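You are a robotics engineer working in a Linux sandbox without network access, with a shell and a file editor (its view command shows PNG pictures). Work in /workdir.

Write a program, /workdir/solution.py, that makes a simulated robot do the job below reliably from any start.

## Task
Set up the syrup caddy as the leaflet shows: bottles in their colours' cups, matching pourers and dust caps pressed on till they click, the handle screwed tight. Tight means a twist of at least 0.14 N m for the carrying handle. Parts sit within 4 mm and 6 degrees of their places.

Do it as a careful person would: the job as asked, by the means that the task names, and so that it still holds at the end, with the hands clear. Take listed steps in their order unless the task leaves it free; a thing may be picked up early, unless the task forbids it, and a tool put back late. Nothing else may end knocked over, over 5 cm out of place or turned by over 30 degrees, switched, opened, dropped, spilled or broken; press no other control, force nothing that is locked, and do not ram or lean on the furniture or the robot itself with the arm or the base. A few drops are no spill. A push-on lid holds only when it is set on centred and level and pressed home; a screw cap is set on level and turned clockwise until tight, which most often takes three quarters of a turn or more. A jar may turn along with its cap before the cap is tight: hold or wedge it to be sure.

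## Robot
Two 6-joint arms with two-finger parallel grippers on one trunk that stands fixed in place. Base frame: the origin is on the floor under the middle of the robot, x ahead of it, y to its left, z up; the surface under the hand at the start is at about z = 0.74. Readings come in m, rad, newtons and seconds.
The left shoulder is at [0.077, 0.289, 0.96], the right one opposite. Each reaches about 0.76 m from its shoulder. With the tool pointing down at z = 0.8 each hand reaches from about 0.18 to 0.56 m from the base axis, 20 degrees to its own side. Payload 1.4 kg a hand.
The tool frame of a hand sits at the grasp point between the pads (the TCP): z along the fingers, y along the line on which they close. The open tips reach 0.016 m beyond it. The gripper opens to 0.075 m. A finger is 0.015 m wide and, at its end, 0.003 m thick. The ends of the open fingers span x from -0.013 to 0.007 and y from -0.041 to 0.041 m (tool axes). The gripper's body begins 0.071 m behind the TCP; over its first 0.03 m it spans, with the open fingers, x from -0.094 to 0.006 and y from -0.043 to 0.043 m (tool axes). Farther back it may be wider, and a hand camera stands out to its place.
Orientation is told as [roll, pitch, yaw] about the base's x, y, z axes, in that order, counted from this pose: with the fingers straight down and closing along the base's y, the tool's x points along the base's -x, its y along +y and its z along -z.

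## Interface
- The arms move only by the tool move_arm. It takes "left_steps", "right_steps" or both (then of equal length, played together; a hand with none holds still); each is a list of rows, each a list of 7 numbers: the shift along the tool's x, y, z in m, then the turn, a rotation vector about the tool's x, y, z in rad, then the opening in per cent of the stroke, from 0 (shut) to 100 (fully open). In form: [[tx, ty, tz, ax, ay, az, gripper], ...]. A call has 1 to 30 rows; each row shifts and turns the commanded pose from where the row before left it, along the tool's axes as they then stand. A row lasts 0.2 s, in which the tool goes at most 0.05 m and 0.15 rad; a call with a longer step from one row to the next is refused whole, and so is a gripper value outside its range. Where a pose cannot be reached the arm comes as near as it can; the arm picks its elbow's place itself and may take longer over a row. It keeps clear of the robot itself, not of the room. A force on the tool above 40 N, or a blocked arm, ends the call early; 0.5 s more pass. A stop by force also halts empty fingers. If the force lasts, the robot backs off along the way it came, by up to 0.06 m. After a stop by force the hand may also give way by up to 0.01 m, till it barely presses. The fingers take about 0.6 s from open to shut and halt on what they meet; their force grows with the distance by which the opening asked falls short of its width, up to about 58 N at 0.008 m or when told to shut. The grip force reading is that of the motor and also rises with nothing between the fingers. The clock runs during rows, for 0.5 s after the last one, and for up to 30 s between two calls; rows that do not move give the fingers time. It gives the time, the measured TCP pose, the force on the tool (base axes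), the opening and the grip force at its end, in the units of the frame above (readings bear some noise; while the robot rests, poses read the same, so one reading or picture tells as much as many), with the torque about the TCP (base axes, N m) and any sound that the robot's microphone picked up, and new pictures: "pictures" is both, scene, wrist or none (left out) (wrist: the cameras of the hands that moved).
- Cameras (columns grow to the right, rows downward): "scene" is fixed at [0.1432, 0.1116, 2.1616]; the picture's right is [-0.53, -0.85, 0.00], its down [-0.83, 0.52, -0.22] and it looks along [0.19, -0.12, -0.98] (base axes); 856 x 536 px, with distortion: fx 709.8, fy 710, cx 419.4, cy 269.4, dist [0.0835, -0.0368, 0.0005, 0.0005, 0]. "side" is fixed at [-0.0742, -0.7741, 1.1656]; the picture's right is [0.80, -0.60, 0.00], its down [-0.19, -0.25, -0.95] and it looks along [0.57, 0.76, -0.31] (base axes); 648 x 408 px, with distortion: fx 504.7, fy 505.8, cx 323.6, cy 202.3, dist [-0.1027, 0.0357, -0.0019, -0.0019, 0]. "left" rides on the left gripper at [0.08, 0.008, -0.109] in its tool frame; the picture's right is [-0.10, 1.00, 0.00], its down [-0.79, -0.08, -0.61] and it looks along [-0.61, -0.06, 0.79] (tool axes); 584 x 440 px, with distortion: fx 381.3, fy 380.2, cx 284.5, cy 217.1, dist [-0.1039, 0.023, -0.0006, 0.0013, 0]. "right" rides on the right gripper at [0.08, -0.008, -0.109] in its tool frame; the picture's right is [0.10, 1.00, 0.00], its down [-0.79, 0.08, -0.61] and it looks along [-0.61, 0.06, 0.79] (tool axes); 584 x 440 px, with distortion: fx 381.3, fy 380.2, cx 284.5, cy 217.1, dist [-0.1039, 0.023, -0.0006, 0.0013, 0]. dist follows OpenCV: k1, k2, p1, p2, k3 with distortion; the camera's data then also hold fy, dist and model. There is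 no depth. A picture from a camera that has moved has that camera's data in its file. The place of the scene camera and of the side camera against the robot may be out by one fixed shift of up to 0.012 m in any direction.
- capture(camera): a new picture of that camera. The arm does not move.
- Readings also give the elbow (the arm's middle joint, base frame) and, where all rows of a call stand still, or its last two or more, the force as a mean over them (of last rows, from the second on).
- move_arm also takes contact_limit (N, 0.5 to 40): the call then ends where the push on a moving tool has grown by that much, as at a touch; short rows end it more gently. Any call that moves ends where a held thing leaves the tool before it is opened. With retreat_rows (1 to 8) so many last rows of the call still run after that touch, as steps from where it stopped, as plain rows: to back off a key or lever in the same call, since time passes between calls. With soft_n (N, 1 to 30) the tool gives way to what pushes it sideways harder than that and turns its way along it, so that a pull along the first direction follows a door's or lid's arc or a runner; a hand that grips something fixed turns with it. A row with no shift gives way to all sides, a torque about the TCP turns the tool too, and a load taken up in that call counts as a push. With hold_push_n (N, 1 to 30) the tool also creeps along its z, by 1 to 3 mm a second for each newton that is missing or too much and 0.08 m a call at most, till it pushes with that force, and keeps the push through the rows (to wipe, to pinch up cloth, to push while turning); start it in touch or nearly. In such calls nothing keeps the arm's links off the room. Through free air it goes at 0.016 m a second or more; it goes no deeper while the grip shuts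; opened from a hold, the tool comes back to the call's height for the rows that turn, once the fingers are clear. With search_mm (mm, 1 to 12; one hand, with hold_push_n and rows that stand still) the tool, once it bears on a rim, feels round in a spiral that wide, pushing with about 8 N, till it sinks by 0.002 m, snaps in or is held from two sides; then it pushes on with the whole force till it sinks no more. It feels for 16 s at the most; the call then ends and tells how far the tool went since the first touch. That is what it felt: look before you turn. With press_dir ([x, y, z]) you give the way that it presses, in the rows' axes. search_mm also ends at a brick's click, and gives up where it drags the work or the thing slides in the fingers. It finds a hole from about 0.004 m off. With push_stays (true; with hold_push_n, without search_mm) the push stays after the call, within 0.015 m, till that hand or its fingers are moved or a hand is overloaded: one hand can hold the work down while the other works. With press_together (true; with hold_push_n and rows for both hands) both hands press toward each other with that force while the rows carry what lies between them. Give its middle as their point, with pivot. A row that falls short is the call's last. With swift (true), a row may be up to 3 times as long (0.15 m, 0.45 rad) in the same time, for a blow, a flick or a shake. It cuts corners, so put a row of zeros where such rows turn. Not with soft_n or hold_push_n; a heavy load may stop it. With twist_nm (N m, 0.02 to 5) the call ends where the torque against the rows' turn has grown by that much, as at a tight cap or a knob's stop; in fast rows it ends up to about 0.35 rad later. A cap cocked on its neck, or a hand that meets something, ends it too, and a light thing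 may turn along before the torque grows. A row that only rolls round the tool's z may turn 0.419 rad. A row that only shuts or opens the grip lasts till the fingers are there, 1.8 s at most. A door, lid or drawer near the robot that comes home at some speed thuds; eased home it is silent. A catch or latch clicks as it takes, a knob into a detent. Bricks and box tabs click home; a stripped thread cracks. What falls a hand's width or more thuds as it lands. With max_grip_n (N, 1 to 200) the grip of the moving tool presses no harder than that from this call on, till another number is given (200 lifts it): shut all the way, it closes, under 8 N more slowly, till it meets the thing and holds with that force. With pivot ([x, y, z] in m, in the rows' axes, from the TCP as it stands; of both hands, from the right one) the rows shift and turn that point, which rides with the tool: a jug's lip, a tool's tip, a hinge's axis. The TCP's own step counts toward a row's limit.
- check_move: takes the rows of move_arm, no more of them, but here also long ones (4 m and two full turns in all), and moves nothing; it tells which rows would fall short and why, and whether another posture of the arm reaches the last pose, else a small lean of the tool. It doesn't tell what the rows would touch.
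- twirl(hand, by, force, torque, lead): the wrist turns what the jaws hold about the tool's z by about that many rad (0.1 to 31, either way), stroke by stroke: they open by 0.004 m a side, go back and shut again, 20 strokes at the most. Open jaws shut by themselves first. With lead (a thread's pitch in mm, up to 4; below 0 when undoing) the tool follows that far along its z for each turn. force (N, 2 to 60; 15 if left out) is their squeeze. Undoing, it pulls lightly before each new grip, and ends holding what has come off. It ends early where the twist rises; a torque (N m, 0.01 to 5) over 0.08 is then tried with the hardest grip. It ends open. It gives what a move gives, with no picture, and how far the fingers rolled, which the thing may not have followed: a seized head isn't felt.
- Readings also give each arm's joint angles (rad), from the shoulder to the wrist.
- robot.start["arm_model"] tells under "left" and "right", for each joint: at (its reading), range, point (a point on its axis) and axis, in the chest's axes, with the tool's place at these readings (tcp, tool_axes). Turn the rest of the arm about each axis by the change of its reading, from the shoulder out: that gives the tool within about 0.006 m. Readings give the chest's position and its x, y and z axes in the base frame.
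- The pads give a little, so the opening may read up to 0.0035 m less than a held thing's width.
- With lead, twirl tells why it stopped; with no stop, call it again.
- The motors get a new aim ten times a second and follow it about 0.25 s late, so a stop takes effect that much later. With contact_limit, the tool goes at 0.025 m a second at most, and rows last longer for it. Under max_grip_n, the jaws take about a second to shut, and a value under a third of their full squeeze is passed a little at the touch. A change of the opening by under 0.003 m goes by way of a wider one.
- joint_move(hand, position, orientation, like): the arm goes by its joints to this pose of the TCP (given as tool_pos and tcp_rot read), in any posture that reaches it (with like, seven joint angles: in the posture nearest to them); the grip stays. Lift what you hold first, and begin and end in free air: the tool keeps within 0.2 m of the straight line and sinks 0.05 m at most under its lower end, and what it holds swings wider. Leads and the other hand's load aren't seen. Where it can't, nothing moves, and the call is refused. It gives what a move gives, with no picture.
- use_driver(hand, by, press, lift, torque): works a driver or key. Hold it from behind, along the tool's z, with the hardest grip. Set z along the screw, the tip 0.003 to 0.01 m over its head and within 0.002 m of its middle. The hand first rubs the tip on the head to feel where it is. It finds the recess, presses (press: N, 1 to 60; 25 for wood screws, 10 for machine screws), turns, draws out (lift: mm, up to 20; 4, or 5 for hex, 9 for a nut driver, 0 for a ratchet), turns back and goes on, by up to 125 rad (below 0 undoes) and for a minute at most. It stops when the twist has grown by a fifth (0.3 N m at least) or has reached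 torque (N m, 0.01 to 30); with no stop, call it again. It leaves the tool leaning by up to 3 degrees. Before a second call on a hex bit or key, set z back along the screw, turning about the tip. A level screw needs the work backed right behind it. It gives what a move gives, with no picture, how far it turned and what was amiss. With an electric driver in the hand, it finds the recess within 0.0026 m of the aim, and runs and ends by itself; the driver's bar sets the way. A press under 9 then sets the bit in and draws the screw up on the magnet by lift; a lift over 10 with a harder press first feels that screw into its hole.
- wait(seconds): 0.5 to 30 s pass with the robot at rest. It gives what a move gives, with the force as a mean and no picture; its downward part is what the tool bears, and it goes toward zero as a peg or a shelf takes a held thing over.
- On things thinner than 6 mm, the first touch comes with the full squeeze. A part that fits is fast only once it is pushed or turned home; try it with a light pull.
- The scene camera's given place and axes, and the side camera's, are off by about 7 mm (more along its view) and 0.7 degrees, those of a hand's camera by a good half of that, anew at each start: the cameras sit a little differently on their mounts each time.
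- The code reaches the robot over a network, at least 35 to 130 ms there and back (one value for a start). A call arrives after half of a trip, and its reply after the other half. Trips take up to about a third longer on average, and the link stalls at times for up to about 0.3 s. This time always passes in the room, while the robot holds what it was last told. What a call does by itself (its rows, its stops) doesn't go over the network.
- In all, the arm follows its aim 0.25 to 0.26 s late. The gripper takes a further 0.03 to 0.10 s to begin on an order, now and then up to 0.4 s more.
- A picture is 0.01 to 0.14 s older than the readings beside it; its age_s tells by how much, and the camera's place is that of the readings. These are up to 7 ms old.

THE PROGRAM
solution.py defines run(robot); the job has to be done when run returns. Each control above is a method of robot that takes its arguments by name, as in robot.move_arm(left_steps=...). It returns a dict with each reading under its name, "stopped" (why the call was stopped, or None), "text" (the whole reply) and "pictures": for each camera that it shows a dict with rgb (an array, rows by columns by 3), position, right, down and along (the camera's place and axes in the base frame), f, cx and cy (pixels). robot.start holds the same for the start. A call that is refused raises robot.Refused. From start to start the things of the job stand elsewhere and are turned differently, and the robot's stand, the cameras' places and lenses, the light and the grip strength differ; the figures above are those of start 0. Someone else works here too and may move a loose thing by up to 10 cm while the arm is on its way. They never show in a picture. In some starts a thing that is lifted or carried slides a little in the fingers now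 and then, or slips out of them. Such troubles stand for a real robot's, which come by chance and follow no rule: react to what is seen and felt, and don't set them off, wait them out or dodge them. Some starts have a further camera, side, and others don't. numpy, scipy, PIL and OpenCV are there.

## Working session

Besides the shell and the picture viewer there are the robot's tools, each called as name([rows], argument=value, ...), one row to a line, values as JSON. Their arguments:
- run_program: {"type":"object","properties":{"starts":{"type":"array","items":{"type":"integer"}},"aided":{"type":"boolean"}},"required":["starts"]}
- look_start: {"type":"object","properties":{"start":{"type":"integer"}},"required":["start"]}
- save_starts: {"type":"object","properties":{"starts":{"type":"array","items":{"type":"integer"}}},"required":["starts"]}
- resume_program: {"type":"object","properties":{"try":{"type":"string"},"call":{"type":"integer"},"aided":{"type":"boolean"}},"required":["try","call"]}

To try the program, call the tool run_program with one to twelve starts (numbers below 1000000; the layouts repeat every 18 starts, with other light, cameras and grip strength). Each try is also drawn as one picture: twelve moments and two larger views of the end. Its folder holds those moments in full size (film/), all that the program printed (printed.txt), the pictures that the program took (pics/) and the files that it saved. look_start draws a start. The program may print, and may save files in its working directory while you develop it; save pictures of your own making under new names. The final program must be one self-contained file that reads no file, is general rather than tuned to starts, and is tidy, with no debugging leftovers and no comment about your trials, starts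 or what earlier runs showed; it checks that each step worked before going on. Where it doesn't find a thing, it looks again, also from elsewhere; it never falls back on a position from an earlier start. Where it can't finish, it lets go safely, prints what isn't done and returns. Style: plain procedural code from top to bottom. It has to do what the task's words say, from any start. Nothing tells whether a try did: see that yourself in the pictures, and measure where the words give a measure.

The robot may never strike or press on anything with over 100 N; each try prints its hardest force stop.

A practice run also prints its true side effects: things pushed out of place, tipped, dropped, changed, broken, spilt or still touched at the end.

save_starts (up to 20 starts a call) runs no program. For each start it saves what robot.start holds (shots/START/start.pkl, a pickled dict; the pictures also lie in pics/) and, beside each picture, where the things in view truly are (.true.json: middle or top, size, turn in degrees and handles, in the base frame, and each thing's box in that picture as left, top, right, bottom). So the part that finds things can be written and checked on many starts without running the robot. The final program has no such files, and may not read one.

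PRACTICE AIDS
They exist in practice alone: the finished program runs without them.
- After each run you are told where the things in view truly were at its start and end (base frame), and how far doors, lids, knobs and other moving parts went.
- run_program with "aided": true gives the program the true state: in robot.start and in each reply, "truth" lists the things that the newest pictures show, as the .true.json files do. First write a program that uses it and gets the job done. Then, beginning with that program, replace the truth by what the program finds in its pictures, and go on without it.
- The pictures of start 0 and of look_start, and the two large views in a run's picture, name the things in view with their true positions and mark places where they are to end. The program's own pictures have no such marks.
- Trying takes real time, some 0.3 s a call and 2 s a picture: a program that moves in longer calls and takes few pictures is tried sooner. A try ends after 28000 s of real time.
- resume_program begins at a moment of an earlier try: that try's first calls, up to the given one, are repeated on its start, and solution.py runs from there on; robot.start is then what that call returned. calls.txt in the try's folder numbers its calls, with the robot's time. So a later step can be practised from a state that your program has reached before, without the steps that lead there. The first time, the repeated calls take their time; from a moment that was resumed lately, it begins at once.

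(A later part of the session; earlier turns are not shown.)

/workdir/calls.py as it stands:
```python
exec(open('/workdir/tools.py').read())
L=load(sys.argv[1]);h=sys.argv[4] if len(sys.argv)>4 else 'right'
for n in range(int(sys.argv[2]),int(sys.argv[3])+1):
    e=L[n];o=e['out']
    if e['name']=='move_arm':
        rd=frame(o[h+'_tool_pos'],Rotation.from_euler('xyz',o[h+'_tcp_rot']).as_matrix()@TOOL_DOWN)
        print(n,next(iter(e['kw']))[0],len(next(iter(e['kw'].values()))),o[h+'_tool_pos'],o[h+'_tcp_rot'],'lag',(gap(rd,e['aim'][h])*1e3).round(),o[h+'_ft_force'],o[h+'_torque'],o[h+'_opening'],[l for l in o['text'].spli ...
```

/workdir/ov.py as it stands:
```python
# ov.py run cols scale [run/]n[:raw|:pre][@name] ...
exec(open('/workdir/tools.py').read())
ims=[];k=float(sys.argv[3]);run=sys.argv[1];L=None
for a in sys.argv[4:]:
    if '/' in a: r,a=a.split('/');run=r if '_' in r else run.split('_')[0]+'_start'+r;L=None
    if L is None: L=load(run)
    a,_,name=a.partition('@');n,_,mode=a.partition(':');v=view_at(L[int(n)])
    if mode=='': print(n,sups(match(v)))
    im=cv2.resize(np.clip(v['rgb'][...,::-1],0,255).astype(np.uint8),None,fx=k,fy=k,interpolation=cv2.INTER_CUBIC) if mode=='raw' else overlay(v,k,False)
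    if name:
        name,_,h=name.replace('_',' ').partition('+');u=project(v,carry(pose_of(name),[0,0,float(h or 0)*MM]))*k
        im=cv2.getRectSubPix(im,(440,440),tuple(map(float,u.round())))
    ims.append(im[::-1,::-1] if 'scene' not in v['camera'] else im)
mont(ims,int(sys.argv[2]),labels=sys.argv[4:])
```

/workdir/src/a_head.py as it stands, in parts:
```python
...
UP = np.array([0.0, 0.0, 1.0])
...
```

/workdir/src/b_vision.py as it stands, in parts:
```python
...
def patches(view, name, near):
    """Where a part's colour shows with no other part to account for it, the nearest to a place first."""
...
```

run_program(starts=[3,23,13,5,8,10], aided=true)

```text
start 3: the program ran to its end; ended at 1065 s after 839 calls; force stops 0; side effects: none; picture: runs/016_start3/film.png
truly, at the start (base frame, m): syrup caddy base middle [0.616, 0.039, 0.762], turned -93.0 degrees; red syrup bottle middle [0.42, 0.274, 0.801], turned -78.0 degrees; green syrup bottle middle [0.618, 0.258, 0.801], turned -109.0 degrees; yellow syrup bottle middle [0.483, 0.435, 0.801], turned -101.0 degrees; blue syrup bottle middle [0.549, 0.249, 0.801], turned -100.0 degrees; purple syrup bottle middle [0.545, 0.351, 0.801], turned -82.0 degrees; red pourer middle [0.508, -0.258, 0.785], turned -95.0 degrees; red dust cap middle [0.45, -0.358, 0.782], turned -95.0 degrees; green pourer middle [0.5, -0.362, 0.785], turned -95.0 degrees; green dust cap middle [0.463, -0.202, 0.782], turned -95.0 degrees; yellow pourer middle [0.517, -0.155, 0.785], turned -95.0 degrees; yellow dust cap middle [0.454, -0.306, 0.782], turned -95.0 degrees; blue pourer middle [0.513, -0.206, 0.785], turned -95.0 degrees; blue dust cap middle [0.468, -0.15, 0.782], turned -95.0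 degrees; purple pourer middle [0.504, -0.31, 0.785], turned -95.0 degrees; purple dust cap middle [0.459, -0.254, 0.782], turned -95.0 degrees
truly, at the end (base frame, m): syrup caddy base middle [0.422, 0.004, 0.762], turned -91.0 degrees; red syrup bottle middle [0.356, 0.004, 0.823], turned -118.0 degrees; green syrup bottle middle [0.402, -0.06, 0.823], turned -122.0 degrees; yellow syrup bottle middle [0.478, -0.037, 0.823], turned -157.0 degrees; blue syrup bottle middle [0.476, 0.042, 0.823], turned -127.0 degrees; purple syrup bottle middle [0.402, 0.069, 0.823], turned -91.0 degrees; red pourer middle [0.356, 0.004, 0.899], turned -155.0 degrees; red dust cap middle [0.45, -0.358, 0.782], turned -95.0 degrees; green pourer middle [0.402, -0.06, 0.899], turned -50.0 degrees; green dust cap middle [0.463, -0.202, 0.782], turned -95.0 degrees; yellow pourer middle [0.478, -0.037, 0.899], turned 81.0 degrees; yellow dust cap middle [0.449, -0.106, 0.748], turned -178.0 degrees; blue pourer middle [0.476, 0.042, 0.899], turned -57.0 degrees; blue dust cap middle [0.476, 0.042, 0.928], turned -74.0 degrees; purple pourer middle [0.402, 0.069, 0.899], turned -24.0 degrees; purple dust cap middle [0.427, -0.216, 0.748], turned -9.0 degrees

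start 23: the program ran to its end; ended at 780 s after 614 calls; force stops 0; side effects: none; picture: runs/016_start23/film.png
truly, at the start (base frame, m): syrup caddy base middle [0.542, 0.048, 0.762], turned -96.0 degrees; red syrup bottle middle [0.393, 0.229, 0.801], turned -104.0 degrees; green syrup bottle middle [0.648, 0.263, 0.801], turned -74.0 degrees; yellow syrup bottle middle [0.498, 0.464, 0.801], turned -76.0 degrees; blue syrup bottle middle [0.566, 0.218, 0.801], turned -73.0 degrees; purple syrup bottle middle [0.561, 0.347, 0.801], turned -118.0 degrees; red pourer middle [0.521, -0.278, 0.785], turned -99.0 degrees; red dust cap middle [0.455, -0.373, 0.782], turned -99.0 degrees; green pourer middle [0.504, -0.381, 0.785], turned -99.0 degrees; green dust cap middle [0.48, -0.219, 0.782], turned -99.0 degrees; yellow pourer middle [0.538, -0.176, 0.785], turned -99.0 degrees; yellow dust cap middle [0.463, -0.322, 0.782], turned -99.0 degrees; blue pourer middle [0.529, -0.227, 0.785], turned -99.0 degrees; blue dust cap middle [0.488, -0.168, 0.782], turned -99.0 degrees; purple pourer middle [0.513, -0.33, 0.785], turned -99.0 degrees; purple dust cap middle [0.472, -0.27, 0.782], turned -99.0 degrees
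truly, at the end (base frame, m): syrup caddy base middle [0.406, -0.006, 0.762], turned -98.0 degrees; red syrup bottle middle [0.306, 0.074, 0.78], turned -29.0 degrees; green syrup bottle middle [0.377, -0.067, 0.823], turned -117.0 degrees; yellow syrup bottle middle [0.456, -0.053, 0.823], turned -138.0 degrees; blue syrup bottle middle [0.468, 0.026, 0.823], turned -118.0 degrees; purple syrup bottle middle [0.396, 0.061, 0.823], turned -163.0 degrees; red pourer middle [0.521, -0.278, 0.785], turned -99.0 degrees; red dust cap middle [0.455, -0.373, 0.782], turned -99.0 degrees; green pourer middle [0.377, -0.067, 0.899], turned -54.0 degrees; green dust cap middle [0.377, -0.067, 0.928], turned -63.0 degrees; yellow pourer middle [0.456, -0.053, 0.899], turned -82.0 degrees; yellow dust cap middle [0.463, -0.322, 0.782], turned -99.0 degrees; blue pourer middle [0.468, 0.026, 0.899], turned -60.0 degrees; blue dust cap middle [0.48, -0.091, 0.752], turned -83.0 degrees; purple pourer middle [0.434, -0.224, 0.752], turned 158.0 degrees; purple dust cap middle [0.472, -0.27, 0.782], turned -99.0 degrees

start 13: the program ran to its end; ended at 985 s after 782 calls; force stops 0; side effects: none; picture: runs/016_start13/film.png
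truly, at the start (base frame, m): syrup caddy base middle [0.585, 0.06, 0.762], turned -101.0 degrees; red syrup bottle middle [0.494, 0.316, 0.801], turned -53.0 degrees; green syrup bottle middle [0.609, 0.296, 0.801], turned -64.0 degrees; yellow syrup bottle middle [0.448, 0.47, 0.801], turned -81.0 degrees; blue syrup bottle middle [0.513, 0.23, 0.801], turned -79.0 degrees; purple syrup bottle middle [0.552, 0.413, 0.801], turned -65.0 degrees; red pourer middle [0.563, -0.285, 0.785], turned -107.0 degrees; red dust cap middle [0.485, -0.37, 0.782], turned -107.0 degrees; green pourer middle [0.533, -0.384, 0.785], turned -107.0 degrees; green dust cap middle [0.531, -0.22, 0.782], turned -107.0 degrees; yellow pourer middle [0.594, -0.185, 0.785], turned -107.0 degrees; yellow dust cap middle [0.5, -0.32, 0.782], turned -107.0 degrees; blue pourer middle [0.578, -0.235, 0.785], turned -107.0 degrees; blue dust cap middle [0.546, -0.171, 0.782], turned -107.0 degrees; purple pourer middle [0.548, -0.335, 0.785], turned -107.0 degrees; purple dust cap middle [0.515, -0.27, 0.782], turned -107.0 degrees
truly, at the end (base frame, m): syrup caddy base middle [0.427, 0.011, 0.762], turned -99.0 degrees; red syrup bottle middle [0.36, 0.021, 0.823], turned -101.0 degrees; green syrup bottle middle [0.397, -0.048, 0.823], turned -106.0 degrees; yellow syrup bottle middle [0.476, -0.037, 0.823], turned -145.0 degrees; blue syrup bottle middle [0.489, 0.042, 0.823], turned -127.0 degrees; purple syrup bottle middle [0.418, 0.079, 0.823], turned -107.0 degrees; red pourer middle [0.408, -0.127, 0.752], turned -146.0 degrees; red dust cap middle [0.485, -0.37, 0.782], turned -107.0 degrees; green pourer middle [0.397, -0.048, 0.899], turned -105.0 degrees; green dust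 cap middle [0.397, -0.048, 0.928], turned 177.0 degrees; yellow pourer middle [0.476, -0.037, 0.899], turned -136.0 degrees; yellow dust cap middle [0.5, -0.32, 0.782], turned -107.0 degrees; blue pourer middle [0.489, 0.042, 0.899], turned -60.0 degrees; blue dust cap middle [0.546, -0.171, 0.782], turned -107.0 degrees; purple pourer middle [0.418, 0.079, 0.899], turned 1.0 degrees; purple dust cap middle [0.418, 0.079, 0.928], turned 73.0 degrees

start 5: the program ran to its end; ended at 1112 s after 895 calls; force stops 1, the hardest at 50 N; side effects: none; picture: runs/016_start5/film.png
truly, at the start (base frame, m): syrup caddy base middle [0.542, 0.047, 0.762], turned -96.0 degrees; red syrup bottle middle [0.393, 0.229, 0.801], turned -104.0 degrees; green syrup bottle middle [0.648, 0.262, 0.801], turned -74.0 degrees; yellow syrup bottle middle [0.498, 0.463, 0.801], turned -76.0 degrees; blue syrup bottle middle [0.566, 0.218, 0.801], turned -73.0 degrees; purple syrup bottle middle [0.561, 0.347, 0.801], turned -118.0 degrees; red pourer middle [0.521, -0.279, 0.785], turned -99.0 degrees; red dust cap middle [0.455, -0.373, 0.782], turned -99.0 degrees; green pourer middle [0.504, -0.381, 0.785], turned -99.0 degrees; green dust cap middle [0.48, -0.219, 0.782], turned -99.0 degrees; yellow pourer middle [0.538, -0.176, 0.785], turned -99.0 degrees; yellow dust cap middle [0.463, -0.322, 0.782], turned -99.0 degrees; blue pourer middle [0.529, -0.227, 0.785], turned -99.0 degrees; blue dust cap middle [0.488, -0.168, 0.782], turned -99.0 degrees; purple pourer middle [0.512, -0.33, 0.785], turned -99.0 degrees; purple dust cap middle [0.471, -0.27, 0.782], turned -99.0 degrees
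truly, at the end (base frame, m): syrup caddy base middle [0.401, 0.004, 0.762], turned -92.0 degrees; red syrup bottle middle [0.334, 0.006, 0.823], turned -142.0 degrees; green syrup bottle middle [0.377, -0.061, 0.823], turned -105.0 degrees; yellow syrup bottle middle [0.453, -0.04, 0.823], turned -136.0 degrees; blue syrup bottle middle [0.457, 0.04, 0.823], turned -110.0 degrees; purple syrup bottle middle [0.382, 0.07, 0.823], turned -101.0 degrees; red pourer middle [0.334, 0.006, 0.899], turned -57.0 degrees; red dust cap middle [0.334, 0.006, 0.928], turned -62.0 degrees; green pourer middle [0.377, -0.061, 0.899], turned -11.0 degrees; green dust cap middle [0.483, -0.219, 0.782], turned -100.0 degrees; yellow pourer middle [0.453, -0.04, 0.899], turned -124.0 degrees; yellow dust cap middle [0.453, -0.04, 0.928], turned -33.0 degrees; blue pourer middle [0.457, 0.04, 0.899], turned -58.0 degrees; blue dust cap middle [0.457, 0.04, 0.928], turned -72.0 degrees; purple pourer middle [0.382, 0.07, 0.899], turned 28.0 degrees; purple dust cap middle [0.474, -0.27, 0.782], turned -100.0 degrees

start 8: the program ran to its end; ended at 168 s after 122 calls; force stops 0; side effects: none; picture: runs/016_start8/film.png
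truly, at the start (base frame, m): syrup caddy base middle [0.59, 0.055, 0.762], turned -105.0 degrees; red syrup bottle middle [0.408, 0.333, 0.801], turned -97.0 degrees; green syrup bottle middle [0.682, 0.254, 0.801], turned -79.0 degrees; yellow syrup bottle middle [0.484, 0.374, 0.801], turned -55.0 degrees; blue syrup bottle middle [0.377, 0.191, 0.801], turned -95.0 degrees; purple syrup bottle middle [0.578, 0.281, 0.801], turned -52.0 degrees; red pourer middle [0.558, -0.249, 0.785], turned -87.0 degrees; red dust cap middle [0.513, -0.356, 0.782], turned -87.0 degrees; green pourer middle [0.563, -0.353, 0.785], turned -87.0 degrees; green dust cap middle [0.505, -0.2, 0.782], turned -87.0 degrees; yellow pourer middle [0.552, -0.145, 0.785], turned -87.0 degrees; yellow dust cap middle [0.51, -0.304, 0.782], turned -87.0 degrees; blue pourer middle [0.555, -0.197, 0.785], turned -87.0 degrees; blue dust cap middle [0.503, -0.148, 0.782], turned -87.0 degrees; purple pourer middle [0.56, -0.301, 0.785], turned -87.0 degrees; purple dust cap middle [0.508, -0.252, 0.782], turned -87.0 degrees
truly, at the end (base frame, m): syrup caddy base middle [0.398, -0.003, 0.762], turned -105.0 degrees; red syrup bottle middle [0.408, 0.333, 0.801], turned -97.0 degrees; green syrup bottle middle [0.682, 0.254, 0.801], turned -79.0 degrees; yellow syrup bottle middle [0.484, 0.374, 0.801], turned -55.0 degrees; blue syrup bottle middle [0.377, 0.191, 0.801], turned -95.0 degrees; purple syrup bottle middle [0.578, 0.281, 0.801], turned -52.0 degrees; red pourer middle [0.558, -0.249, 0.785], turned -87.0 degrees; red dust cap middle [0.513, -0.356, 0.782], turned -87.0 degrees; green pourer middle [0.563, -0.353, 0.785], turned -87.0 degrees; green dust cap middle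 [0.505, -0.2, 0.782], turned -87.0 degrees; yellow pourer middle [0.552, -0.145, 0.785], turned -87.0 degrees; yellow dust cap middle [0.51, -0.304, 0.782], turned -87.0 degrees; blue pourer middle [0.555, -0.197, 0.785], turned -87.0 degrees; blue dust cap middle [0.503, -0.148, 0.782], turned -87.0 degrees; purple pourer middle [0.56, -0.301, 0.785], turned -87.0 degrees; purple dust cap middle [0.508, -0.252, 0.782], turned -87.0 degrees

start 10: the program ran to its end; ended at 1066 s after 823 calls; force stops 0; side effects: none; picture: runs/016_start10/film.png
truly, at the start (base frame, m): syrup caddy base middle [0.607, 0.034, 0.762], turned -123.0 degrees; red syrup bottle middle [0.355, 0.239, 0.801], turned -85.0 degrees; green syrup bottle middle [0.685, 0.231, 0.801], turned -82.0 degrees; yellow syrup bottle middle [0.528, 0.293, 0.801], turned -81.0 degrees; blue syrup bottle middle [0.396, 0.161, 0.801], turned -64.0 degrees; purple syrup bottle middle [0.627, 0.42, 0.801], turned -98.0 degrees; red pourer middle [0.521, -0.278, 0.785], turned -99.0 degrees; red dust cap middle [0.456, -0.373, 0.782], turned -99.0 degrees; green pourer middle [0.505, -0.381, 0.785], turned -99.0 degrees; green dust cap middle [0.48, -0.219, 0.782], turned -99.0 degrees; yellow pourer middle [0.537, -0.175, 0.785], turned -99.0 degrees; yellow dust cap middle [0.464, -0.322, 0.782], turned -99.0 degrees; blue pourer middle [0.529, -0.227, 0.785], turned -99.0 degrees; blue dust cap middle [0.488, -0.168, 0.782], turned -99.0 degrees; purple pourer middle [0.513, -0.329, 0.785], turned -99.0 degrees; purple dust cap middle [0.472, -0.27, 0.782], turned -99.0 degrees
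truly, at the end (base frame, m): syrup caddy base middle [0.425, 0.002, 0.762], turned -133.0 degrees; red syrup bottle middle [0.376, 0.049, 0.823], turned -115.0 degrees; green syrup bottle middle [0.367, -0.032, 0.823], turned -123.0 degrees; yellow syrup bottle middle [0.44, -0.065, 0.823], turned -172.0 degrees; blue syrup bottle middle [0.494, -0.007, 0.823], turned -77.0 degrees; purple syrup bottle middle [0.455, 0.064, 0.823], turned -141.0 degrees; red pourer middle [0.376, 0.049, 0.899], turned -18.0 degrees; red dust cap middle [0.376, 0.049, 0.928], turned 17.0 degrees; green pourer middle [0.367, -0.032, 0.899], turned -46.0 degrees; green dust cap middle [0.48, -0.219, 0.782], turned -99.0 degrees; yellow pourer middle [0.44, -0.065, 0.899], turned -79.0 degrees; yellow dust cap middle [0.468, -0.324, 0.785], turned -103.0 degrees; blue pourer middle [0.237, -0.084, 0.752], turned -26.0 degrees; blue dust cap middle [0.488, -0.168, 0.782], turned -99.0 degrees; purple pourer middle [0.455, 0.064, 0.899], turned -92.0 degrees; purple dust cap middle [0.472, -0.27, 0.782], turned -99.0 degrees
```

```bash
cd /workdir; cat > dr.sh <<'E'
for d in runs/$1_start${2:-*}; do echo "== $d"; grep -a "TROUBLE\|GIVE UP\|RESULT\|lay out\|Error\|patches" $d/notes.txt | sed 's/TROUBLE the [a-z]* arm stopped: //; s/RESULT \([a-z]\)[a-z]* \([a-z]\)[a-z]* .*/ok:\1\2/; s/TROUBLE //; s/patches.*/pat/' | cut -c1-110 | tr '\n' '|'; echo; done
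E
bash dr.sh 016
```

```text
== runs/016_start10
85 ok:bb|130 ok:yb|169 ok:pb|209 ok:gb|222 DROPPED red bottle|230 pat|279 ok:rb|294 DROPPED purple pourer|303 pat|309 lay out [ 0.33  -0.18   0.752] -75 19 25|378 ok:pp|391 DROPPED blue pourer|400 pat|406 lay out [ 0.33  -0.18   0.752] 75 43 25|443 stopped in row 12 (right hand): the held thing left the tool; the commanded pose is now the measured one|452 pat|464 lay out [ 0.224 -0.089  0.752] 45 66 10|472 the fingers missed the blue pourer|472 GIVE UP ['blue pourer']|487 DROPPED red pourer|496 pat|502 lay out [ 0.33  -0.18   0.752] 30 106 10|573 ok:rp|626 ok:yp|669 ok:gp|683 DROPPED red cap|692 pat|747 ok:rc|760 DROPPED yellow cap|769 pat|793 can't find the yellow cap|799 pat|823 can't find the yellow cap|823 GIVE UP ['yellow cap']|
== runs/016_start13
83 ok:yb|124 ok:bb|166 ok:gb|205 ok:pb|218 DROPPED red bottle|226 pat|270 ok:rb|318 ok:bp|362 ok:pp|375 DROPPED yellow pourer|384 pat|435 ok:yp|448 DROPPED red pourer|457 pat|463 lay out [ 0.33  -0.18   0.751] 0 311 10|472 the fingers missed the red pourer|480 pat|486 lay out [ 0.33  -0.18   0.751] 0 318 10|497 the fingers missed the red pourer|497 GIVE UP ['red pourer']|512 DROPPED green pourer|521 pat|527 lay out [ 0.33  -0.18   0.752] -15 -6 10|550 the green pourer is not where it was|556 pat|615 ok:gp|629 DROPPED purple cap|638 pat|704 ok:pc|720 DROPPED green cap|729 pat|782 ok:gc|
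== runs/016_start23
85 ok:yb|125 ok:bb|165 ok:gb|204 ok:pb|218 DROPPED red bottle|226 pat|250 can't find the red bottle|256 pat|280 can't find the red bottle|280 GIVE UP ['red bottle', 'red bottle']|327 ok:bp|341 DROPPED purple pourer|350 pat|356 there is no room to grip the purple pourer where it lies|362 pat|368 there is no room to grip the purple pourer where it lies|368 GIVE UP ['purple pourer']|384 DROPPED yellow pourer|393 pat|451 ok:yp|496 ok:gp|509 DROPPED blue cap|518 pat|525 there is no room to grip the blue cap|532 pat|539 there is no room to grip the blue cap|539 GIVE UP ['blue cap']|552 DROPPED green cap|561 pat|614 ok:gc|
== runs/016_start3
81 ok:yb|120 ok:gb|164 ok:bb|206 ok:rb|221 DROPPED purple bottle|229 pat|238 lay out [0.33  0.18  0.761] 0 25 25|346 ok:pb|396 ok:bp|409 DROPPED purple pourer|418 pat|473 ok:pp|486 DROPPED yellow pourer|495 pat|550 ok:yp|564 DROPPED red pourer|573 pat|629 ok:rp|675 ok:gp|688 DROPPED blue cap|697 pat|753 ok:bc|769 DROPPED purple cap|778 pat|784 there is no room to grip the purple cap where it lies|790 pat|796 there is no room to grip the purple cap where it lies|796 GIVE UP ['purple cap']|812 DROPPED yellow cap|821 pat|827 there is no room to grip the yellow cap where it lies|833 pat|839 there is no room to grip the yellow cap where it lies|839 GIVE UP ['yellow cap']|
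== runs/016_start5
80 ok:yb|123 ok:gb|167 ok:bb|205 ok:rb|219 DROPPED purple bottle|227 pat|278 ok:pb|322 ok:bp|336 DROPPED purple pourer|345 pat|401 ok:pp|418 DROPPED yellow pourer|427 pat|433 lay out [ 0.33  -0.18   0.751] 45 82 10|503 ok:yp|551 ok:rp|565 DROPPED green pourer|574 pat|632 ok:gp|645 DROPPED blue cap|654 pat|710 ok:bc|725 DROPPED yellow cap|734 pat|795 ok:yc|809 DROPPED red cap|818 pat|832 stopped in row 3 (right hand): the force on the tool passed its limit at 50 N (the readings are from after|839 pat|895 ok:rc|
== runs/016_start8
40 the yellow bottle is not where it was|47 the yellow bottle is not where it was|54 the yellow bottle is not where it was|54 GIVE UP ['red bottle', 'green bottle', 'yellow bottle', 'blue bottle', 'purple bottle']|57 the yellow bottle is not where it was|64 the yellow bottle is not where it was|71 the yellow bottle is not where it was|71 GIVE UP []|74 the yellow bottle is not where it was|81 the yellow bottle is not where it was|88 the yellow bottle is not where it was|88 GIVE UP []|91 the yellow bottle is not where it was|98 the yellow bottle is not where it was|105 the yellow bottle is not where it was|105 GIVE UP []|108 the yellow bottle is not where it was|115 the yellow bottle is not where it was|122 the yellow bottle is not where it was|122 GIVE UP []|
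```

```bash
cd /workdir && grep -a "^3[0-9] \|^4[0-7] " runs/016_start8/notes.txt | grep -v " lean " | cut -c1-170 | tail -22; python3 ov.py 016_start8 2 1 40:pre 40; python3 calls.py 016_start5 824 833; grep -a "^82[0-9] \|^83[0-2] " runs/016_start5/notes.txt | cut -c1-200
```

```text
37    look scene 0.3s bBot0 gBot0 pBot0 rBot3 yBot3 bCap8 gCap8 pCap9 rCap9 yCap9 bCup9 gCup9 pCup9 rCup8 yCup9 Han9 bPou4 gPou9 pPou5 rPou7 yPou7 Sle8
37 caddy off spot [ 2.6 -8.5 -0. ]
37 CHECKPOINT fit_next_bottle ()
37 way left 0 [[0.482, 0.376, 0.886]]
40    look left  0.2s pBot6 yBot0
40    TRUTH yellow bottle true [484 374 801] tilt 0 est-true [15.9  5.1 -0. ] est tilt 0.0
40 TROUBLE the yellow bottle is not where it was
40 CHECKPOINT trouble
41 way left 0 [[0.25, 0.42, 1.03]]
44 again caddy 0.89 [-1.  1.  0. -0. -0. -0.]
44 again rack 1.53 [-1.  1.  0.  0. -0.  0.]
44 bottle red 1.14 [0.416 0.325]
44 bottle green 1.08 [0.686 0.244]
44 bottle yellow 1.12 [0.494 0.367]
44 bottle blue 1.07 [0.386 0.184]
44 bottle purple 1.01 [0.584 0.271]
44    look scene 0.3s bBot0 gBot0 pBot0 rBot3 yBot3 bCap8 gCap8 pCap9 rCap9 yCap8 bCup9 gCup8 pCup9 rCup8 yCup9 Han9 bPou4 gPou9 pPou5 rPou6 yPou7 Sle8
44 way left 0 [[0.482, 0.376, 0.886]]
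47    look left  0.2s pBot6 yBot0
47    TRUTH yellow bottle true [484 374 801] tilt 0 est-true [15.7  4.9 -0. ] est tilt 0.0
47 TROUBLE the yellow bottle is not where it was
47 CHECKPOINT trouble
40 pBot6 yBot0
825 l 9 [0.28, -0.1119, 0.8765] [-0.038, -0.216, 0.08] lag [-3. -2.  2. -1.  6. -3.] [0.1, -0.3, 0.1] [0.04, -0.01, -0.01] 0.0351 []
826 r 6 [0.3115, -0.1246, 0.8253] [-0.004, -0.546, 0.585] lag [-2. -1.  1.  7.  7. 11.] [0.3, 1.4, -1.0] [0.0, 0.0, -0.01] 0.0341 []
829 r 10 [0.3349, -0.1087, 0.7604] [0.003, -0.544, 0.586] lag [-2. -1. -3.  3.  2.  6.] [-11.9, -11.3, 31.9] [0.67, 0.01, 0.27] 0.0337 []
832 r 3 [0.3352, -0.1082, 0.7615] [0.005, -0.553, 0.588] lag [ -5.  -3. -11.  -4.  12.   7.] [-7.2, -8.0, 18.8] [0.44, 0.02, 0.16] 0.0338 []
821 resting red cap 0 0 74 26 51 54 54 53 42 17 8 22 25 14 12 25 55 58 58 58 45 18 5 23 21 10 12
821    look right 0.2s bBot7 gBot7 rBot6 yBot9 Cad9 gCap9 rCap9 gCup8 rCup9
821    TRUTH red cap true [334 -99 752] tilt 0 est-true [ 5.6 10.5  0.9] est tilt 0.7
821 way right 0 [[0.281, -0.096, 0.88]]
824    look right 0.3s bBot6 gBot7 pBot6 rBot7 yBot5 Cad9 gCap9 pCap9 rCap9 bCup9 gCup9 pCup9 rCup9 gPou8 pPou6 rPou7
824    TRUTH red cap true [334 -99 752] tilt 0 est-true [ 5.7 10.6  0.7] est tilt 0.6
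824 way left 0 [[0.293, 0.172, 0.89]]
825 lean red cap (35, 37, 1)
825 way right 0 [[0.314, -0.108, 0.833]]
828    look right 0.3s gBot8 rBot8 Cad9 gCap9 rCap9 gCup8 rCup9
828    TRUTH red cap true [334 -99 752] tilt 0 est-true [ 5.7 10.4  0.8] est tilt 0.5
831    look right 0.2s gBot9 rBot8 Cad9 rCap9 gCup8 rCup7
832    !! stopped in row 3 (right hand): the force on the tool passed its limit at 50 N (the readings are from after the stop); the commanded pose is now the measured one ['stopped in row 3 (right han
832 TROUBLE the right arm stopped: stopped in row 3 (right hand): the force on the tool passed its limit at 50 N (the readings are from after the stop); the commanded pose is now the measured one
832 CHECKPOINT trouble
```

View /workdir/v/a.png

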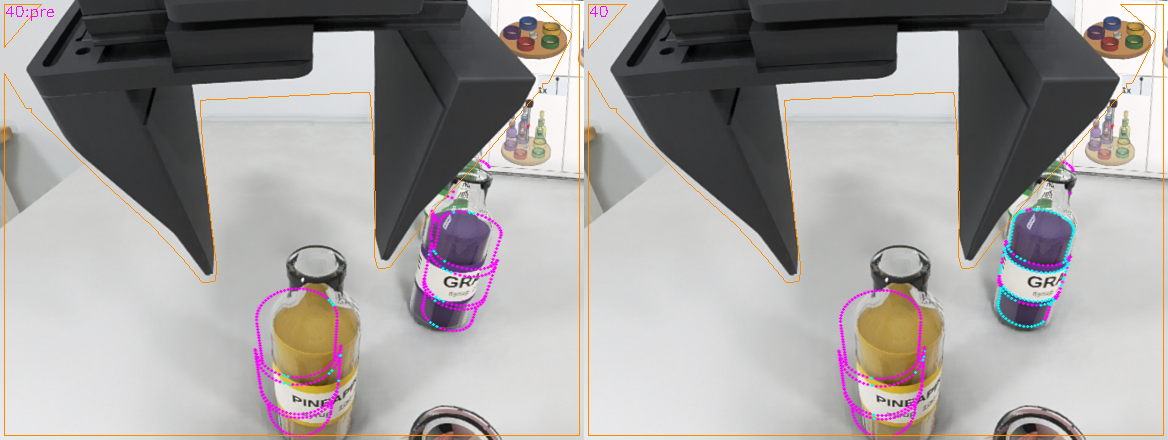

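```bash
cd /workdir && g(){ grep -a "^\($2\) " runs/016_start$1/notes.txt | grep -v " way \|CHECK\|look " | cut -c1-150; }; g 10 "40[6-9]\|4[1-7][0-9]"; g 13 "46[0-9]\|47[0-2]\|49[0-7]\|54[0-9]\|550"; python3 ov.py 016_start10 4 0.6 772 23/229 23/356 23/524 3/784 3/827 13/469 13/550
```

```text
406    TRUTH blue pourer true [564 -36 752] tilt 93 est-true [-5.  -7.8 -0.1] est tilt 92.8
406 lay out [ 0.33  -0.18   0.752] 75 43 25
409    TRUTH blue pourer true [564 -36 752] tilt 93 est-true [-5.1 -8.2  0.6] est tilt 93.3
413 settled 1 [ 0.4  0.6 -0.6 -3.4 -0.2 -0.8]
414 gripped blue pourer 0.0069 [ 1.1  0.2  0.8  7.9 -5.4  0.8]
418    slide 4.5 0001221000000000000000000000
418    TRUTH blue pourer true [561 -39 781] tilt 92 est-true [-5.7 -8.8  0.8] est tilt 92.3
418    in hand [ 7.8 -0.   9.2] -117.4
422 settled 2 [-0.   0.3 -0.1  1.5 -1.9  1.1]
427    TRUTH blue pourer true [ 342 -180  752] tilt 93 est-true [-4.9 -7.3  1.8] est tilt 93.6
430    TRUTH blue pourer true [ 342 -180  752] tilt 93 est-true [-5.4 -5.5  1.7] est tilt 93.8
434 settled 1 [ 0.7  0.4 -0.8  1.3 -8.3 -9.2]
435 gripped blue pourer 0.0076 [-1.  -0.6  0.9 -1.   2.8  3.6]
440    slide 0.0 0281000000000000000000000000
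440    TRUTH blue pourer true [ 342 -180  802] tilt 93 est-true [-5.2 -5.5  0.8] est tilt 93.7
440    in hand [ 2.1 -0.1 12.1] -60.2
443    !! stopped in row 12 (right hand): the held thing left the tool; the commanded pose is now the measured one ['heard: thud', 'stopped in row 12 
443 TROUBLE the right arm stopped: stopped in row 12 (right hand): the held thing left the tool; the commanded pose is now the measured one
450 again caddy 0.64 [-1.  3. -0.  0.  0. -0.]
450 again rack 1.68 [-1.  2.  0.  0.  0.  0.]
452 patches [[0.229, -0.077, 0.76]] fell [ 0.369 -0.207  0.74 ]
455 resting blue pourer 0 0 17 20 24 15 25 27 31 21 18 20 19 17 13 13 15 17 23 71 55 29 16 13 13 13 20
455    TRUTH blue pourer true [231 -81 752] tilt 93 est-true [-5.9 -5.4  1.1] est tilt 93.5
458    TRUTH blue pourer true [231 -81 752] tilt 93 est-true [-5.8 -5.4  1. ] est tilt 93.6
461 resting blue pourer 0 0 15 21 16 21 20 31 34 28 24 21 22 26 23 21 14 17 23 41 54 40 19 15 12 12 19
461    TRUTH blue pourer true [231 -81 752] tilt 93 est-true [-5.5 -4.4  0.1] est tilt 93.9
464    TRUTH blue pourer true [231 -81 752] tilt 93 est-true [-5.7 -4.7  0.5] est tilt 93.9
464 lay out [ 0.224 -0.089  0.752] 45 66 10
467    TRUTH blue pourer true [231 -81 752] tilt 93 est-true [-5.5 -4.9  0.5] est tilt 93.9
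471 settled 1 [ 0.2  0.4 -0.9  3.2 -0.2 -2. ]
472 gripped blue pourer 0.0231 [-0.3 -0.3  0.5 -1.7  2.7  0.4]
472 TROUBLE the fingers missed the blue pourer
472 GIVE UP ['blue pourer']
473 lean red pourer (40, 2, 7)
476    TRUTH red pourer true [ 521 -278  785] tilt 0 est-true [-5.5 -9.4 -0. ] est tilt 0.1
460 resting red pourer 4 0 8 13 11 10 19 17 21 21 26 45 72 69 35 14 9 9 12 12 13 14 24 30 28 24 23
460    TRUTH red pourer true [ 407 -128  752] tilt 93 est-true [-11.6   2.2   0.1] est tilt 93.5
463    TRUTH red pourer true [ 407 -128  752] tilt 93 est-true [-11.2   2.4  -0.5] est tilt 93.7
463 lay out [ 0.33  -0.18   0.751] 0 311 10
466    TRUTH red pourer true [ 407 -128  752] tilt 93 est-true [-11.3   2.4  -0.4] est tilt 93.3
471 settled 2 [-0.1 -0.5  0.6 -1.   2.8 -2. ]
472 gripped red pourer 0.0231 [-0.4  0.3 -1.  -0.3 -1.2  2.6]
472 TROUBLE the fingers missed the red pourer
496 settled 4 [ 0.1 -0.6  0.3 -2.8 -2.2 -2.8]
497 gripped red pourer 0.0226 [1.1 0.8 0.4 4.3 0.8 3.1]
497 TROUBLE the fingers missed the red pourer
497 GIVE UP ['red pourer']
545 settled 4 [ 0.6 -0.4 -0.7 -4.3 -4.1  0.8]
550    TRUTH green pourer true [ 343 -171  752] tilt 93 est-true [-15.8  -4.7   1.3] est tilt 93.9
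550 TROUBLE the green pourer is not where it was
772 bCap9 gCap9 pCap9 yCap0 Han8 Sle9
229 bBot5 pBot5 rBot5 yBot7 Cad9 bCup9 pCup7 rCup8 yCup6
356 bCap9 gCap9 pCap9 rCap9 yCap9 yCup9 gPou8 pPou9 rPou9
524 bBot5 gBot3 pBot5 rBot1 yBot2 Cad8 bCap9 gCap9 pCap9 yCap9 bCup8 gCup8 pCup6 yCup7 bPou8 gPou9 pPou9 rPou8 yPou8
784 Cad9 gCap9 pCap9 rCap9 yCap9 gCup9 yCup9 Sle8
827 bBot4 gBot5 pBot6 rBot5 yBot2 Cad8 bCap9 gCap9 pCap9 yCap8 bCup8 gCup8 pCup9 rCup9 bPou7 gPou9 pPou8 rPou9
469 gBot9 Cad9 gCup7 rPou0
550 gBot8 yBot6 Cad9 gCap9 pCap9 gCup9 yCup7 gPou0 rPou0 Sle8
```

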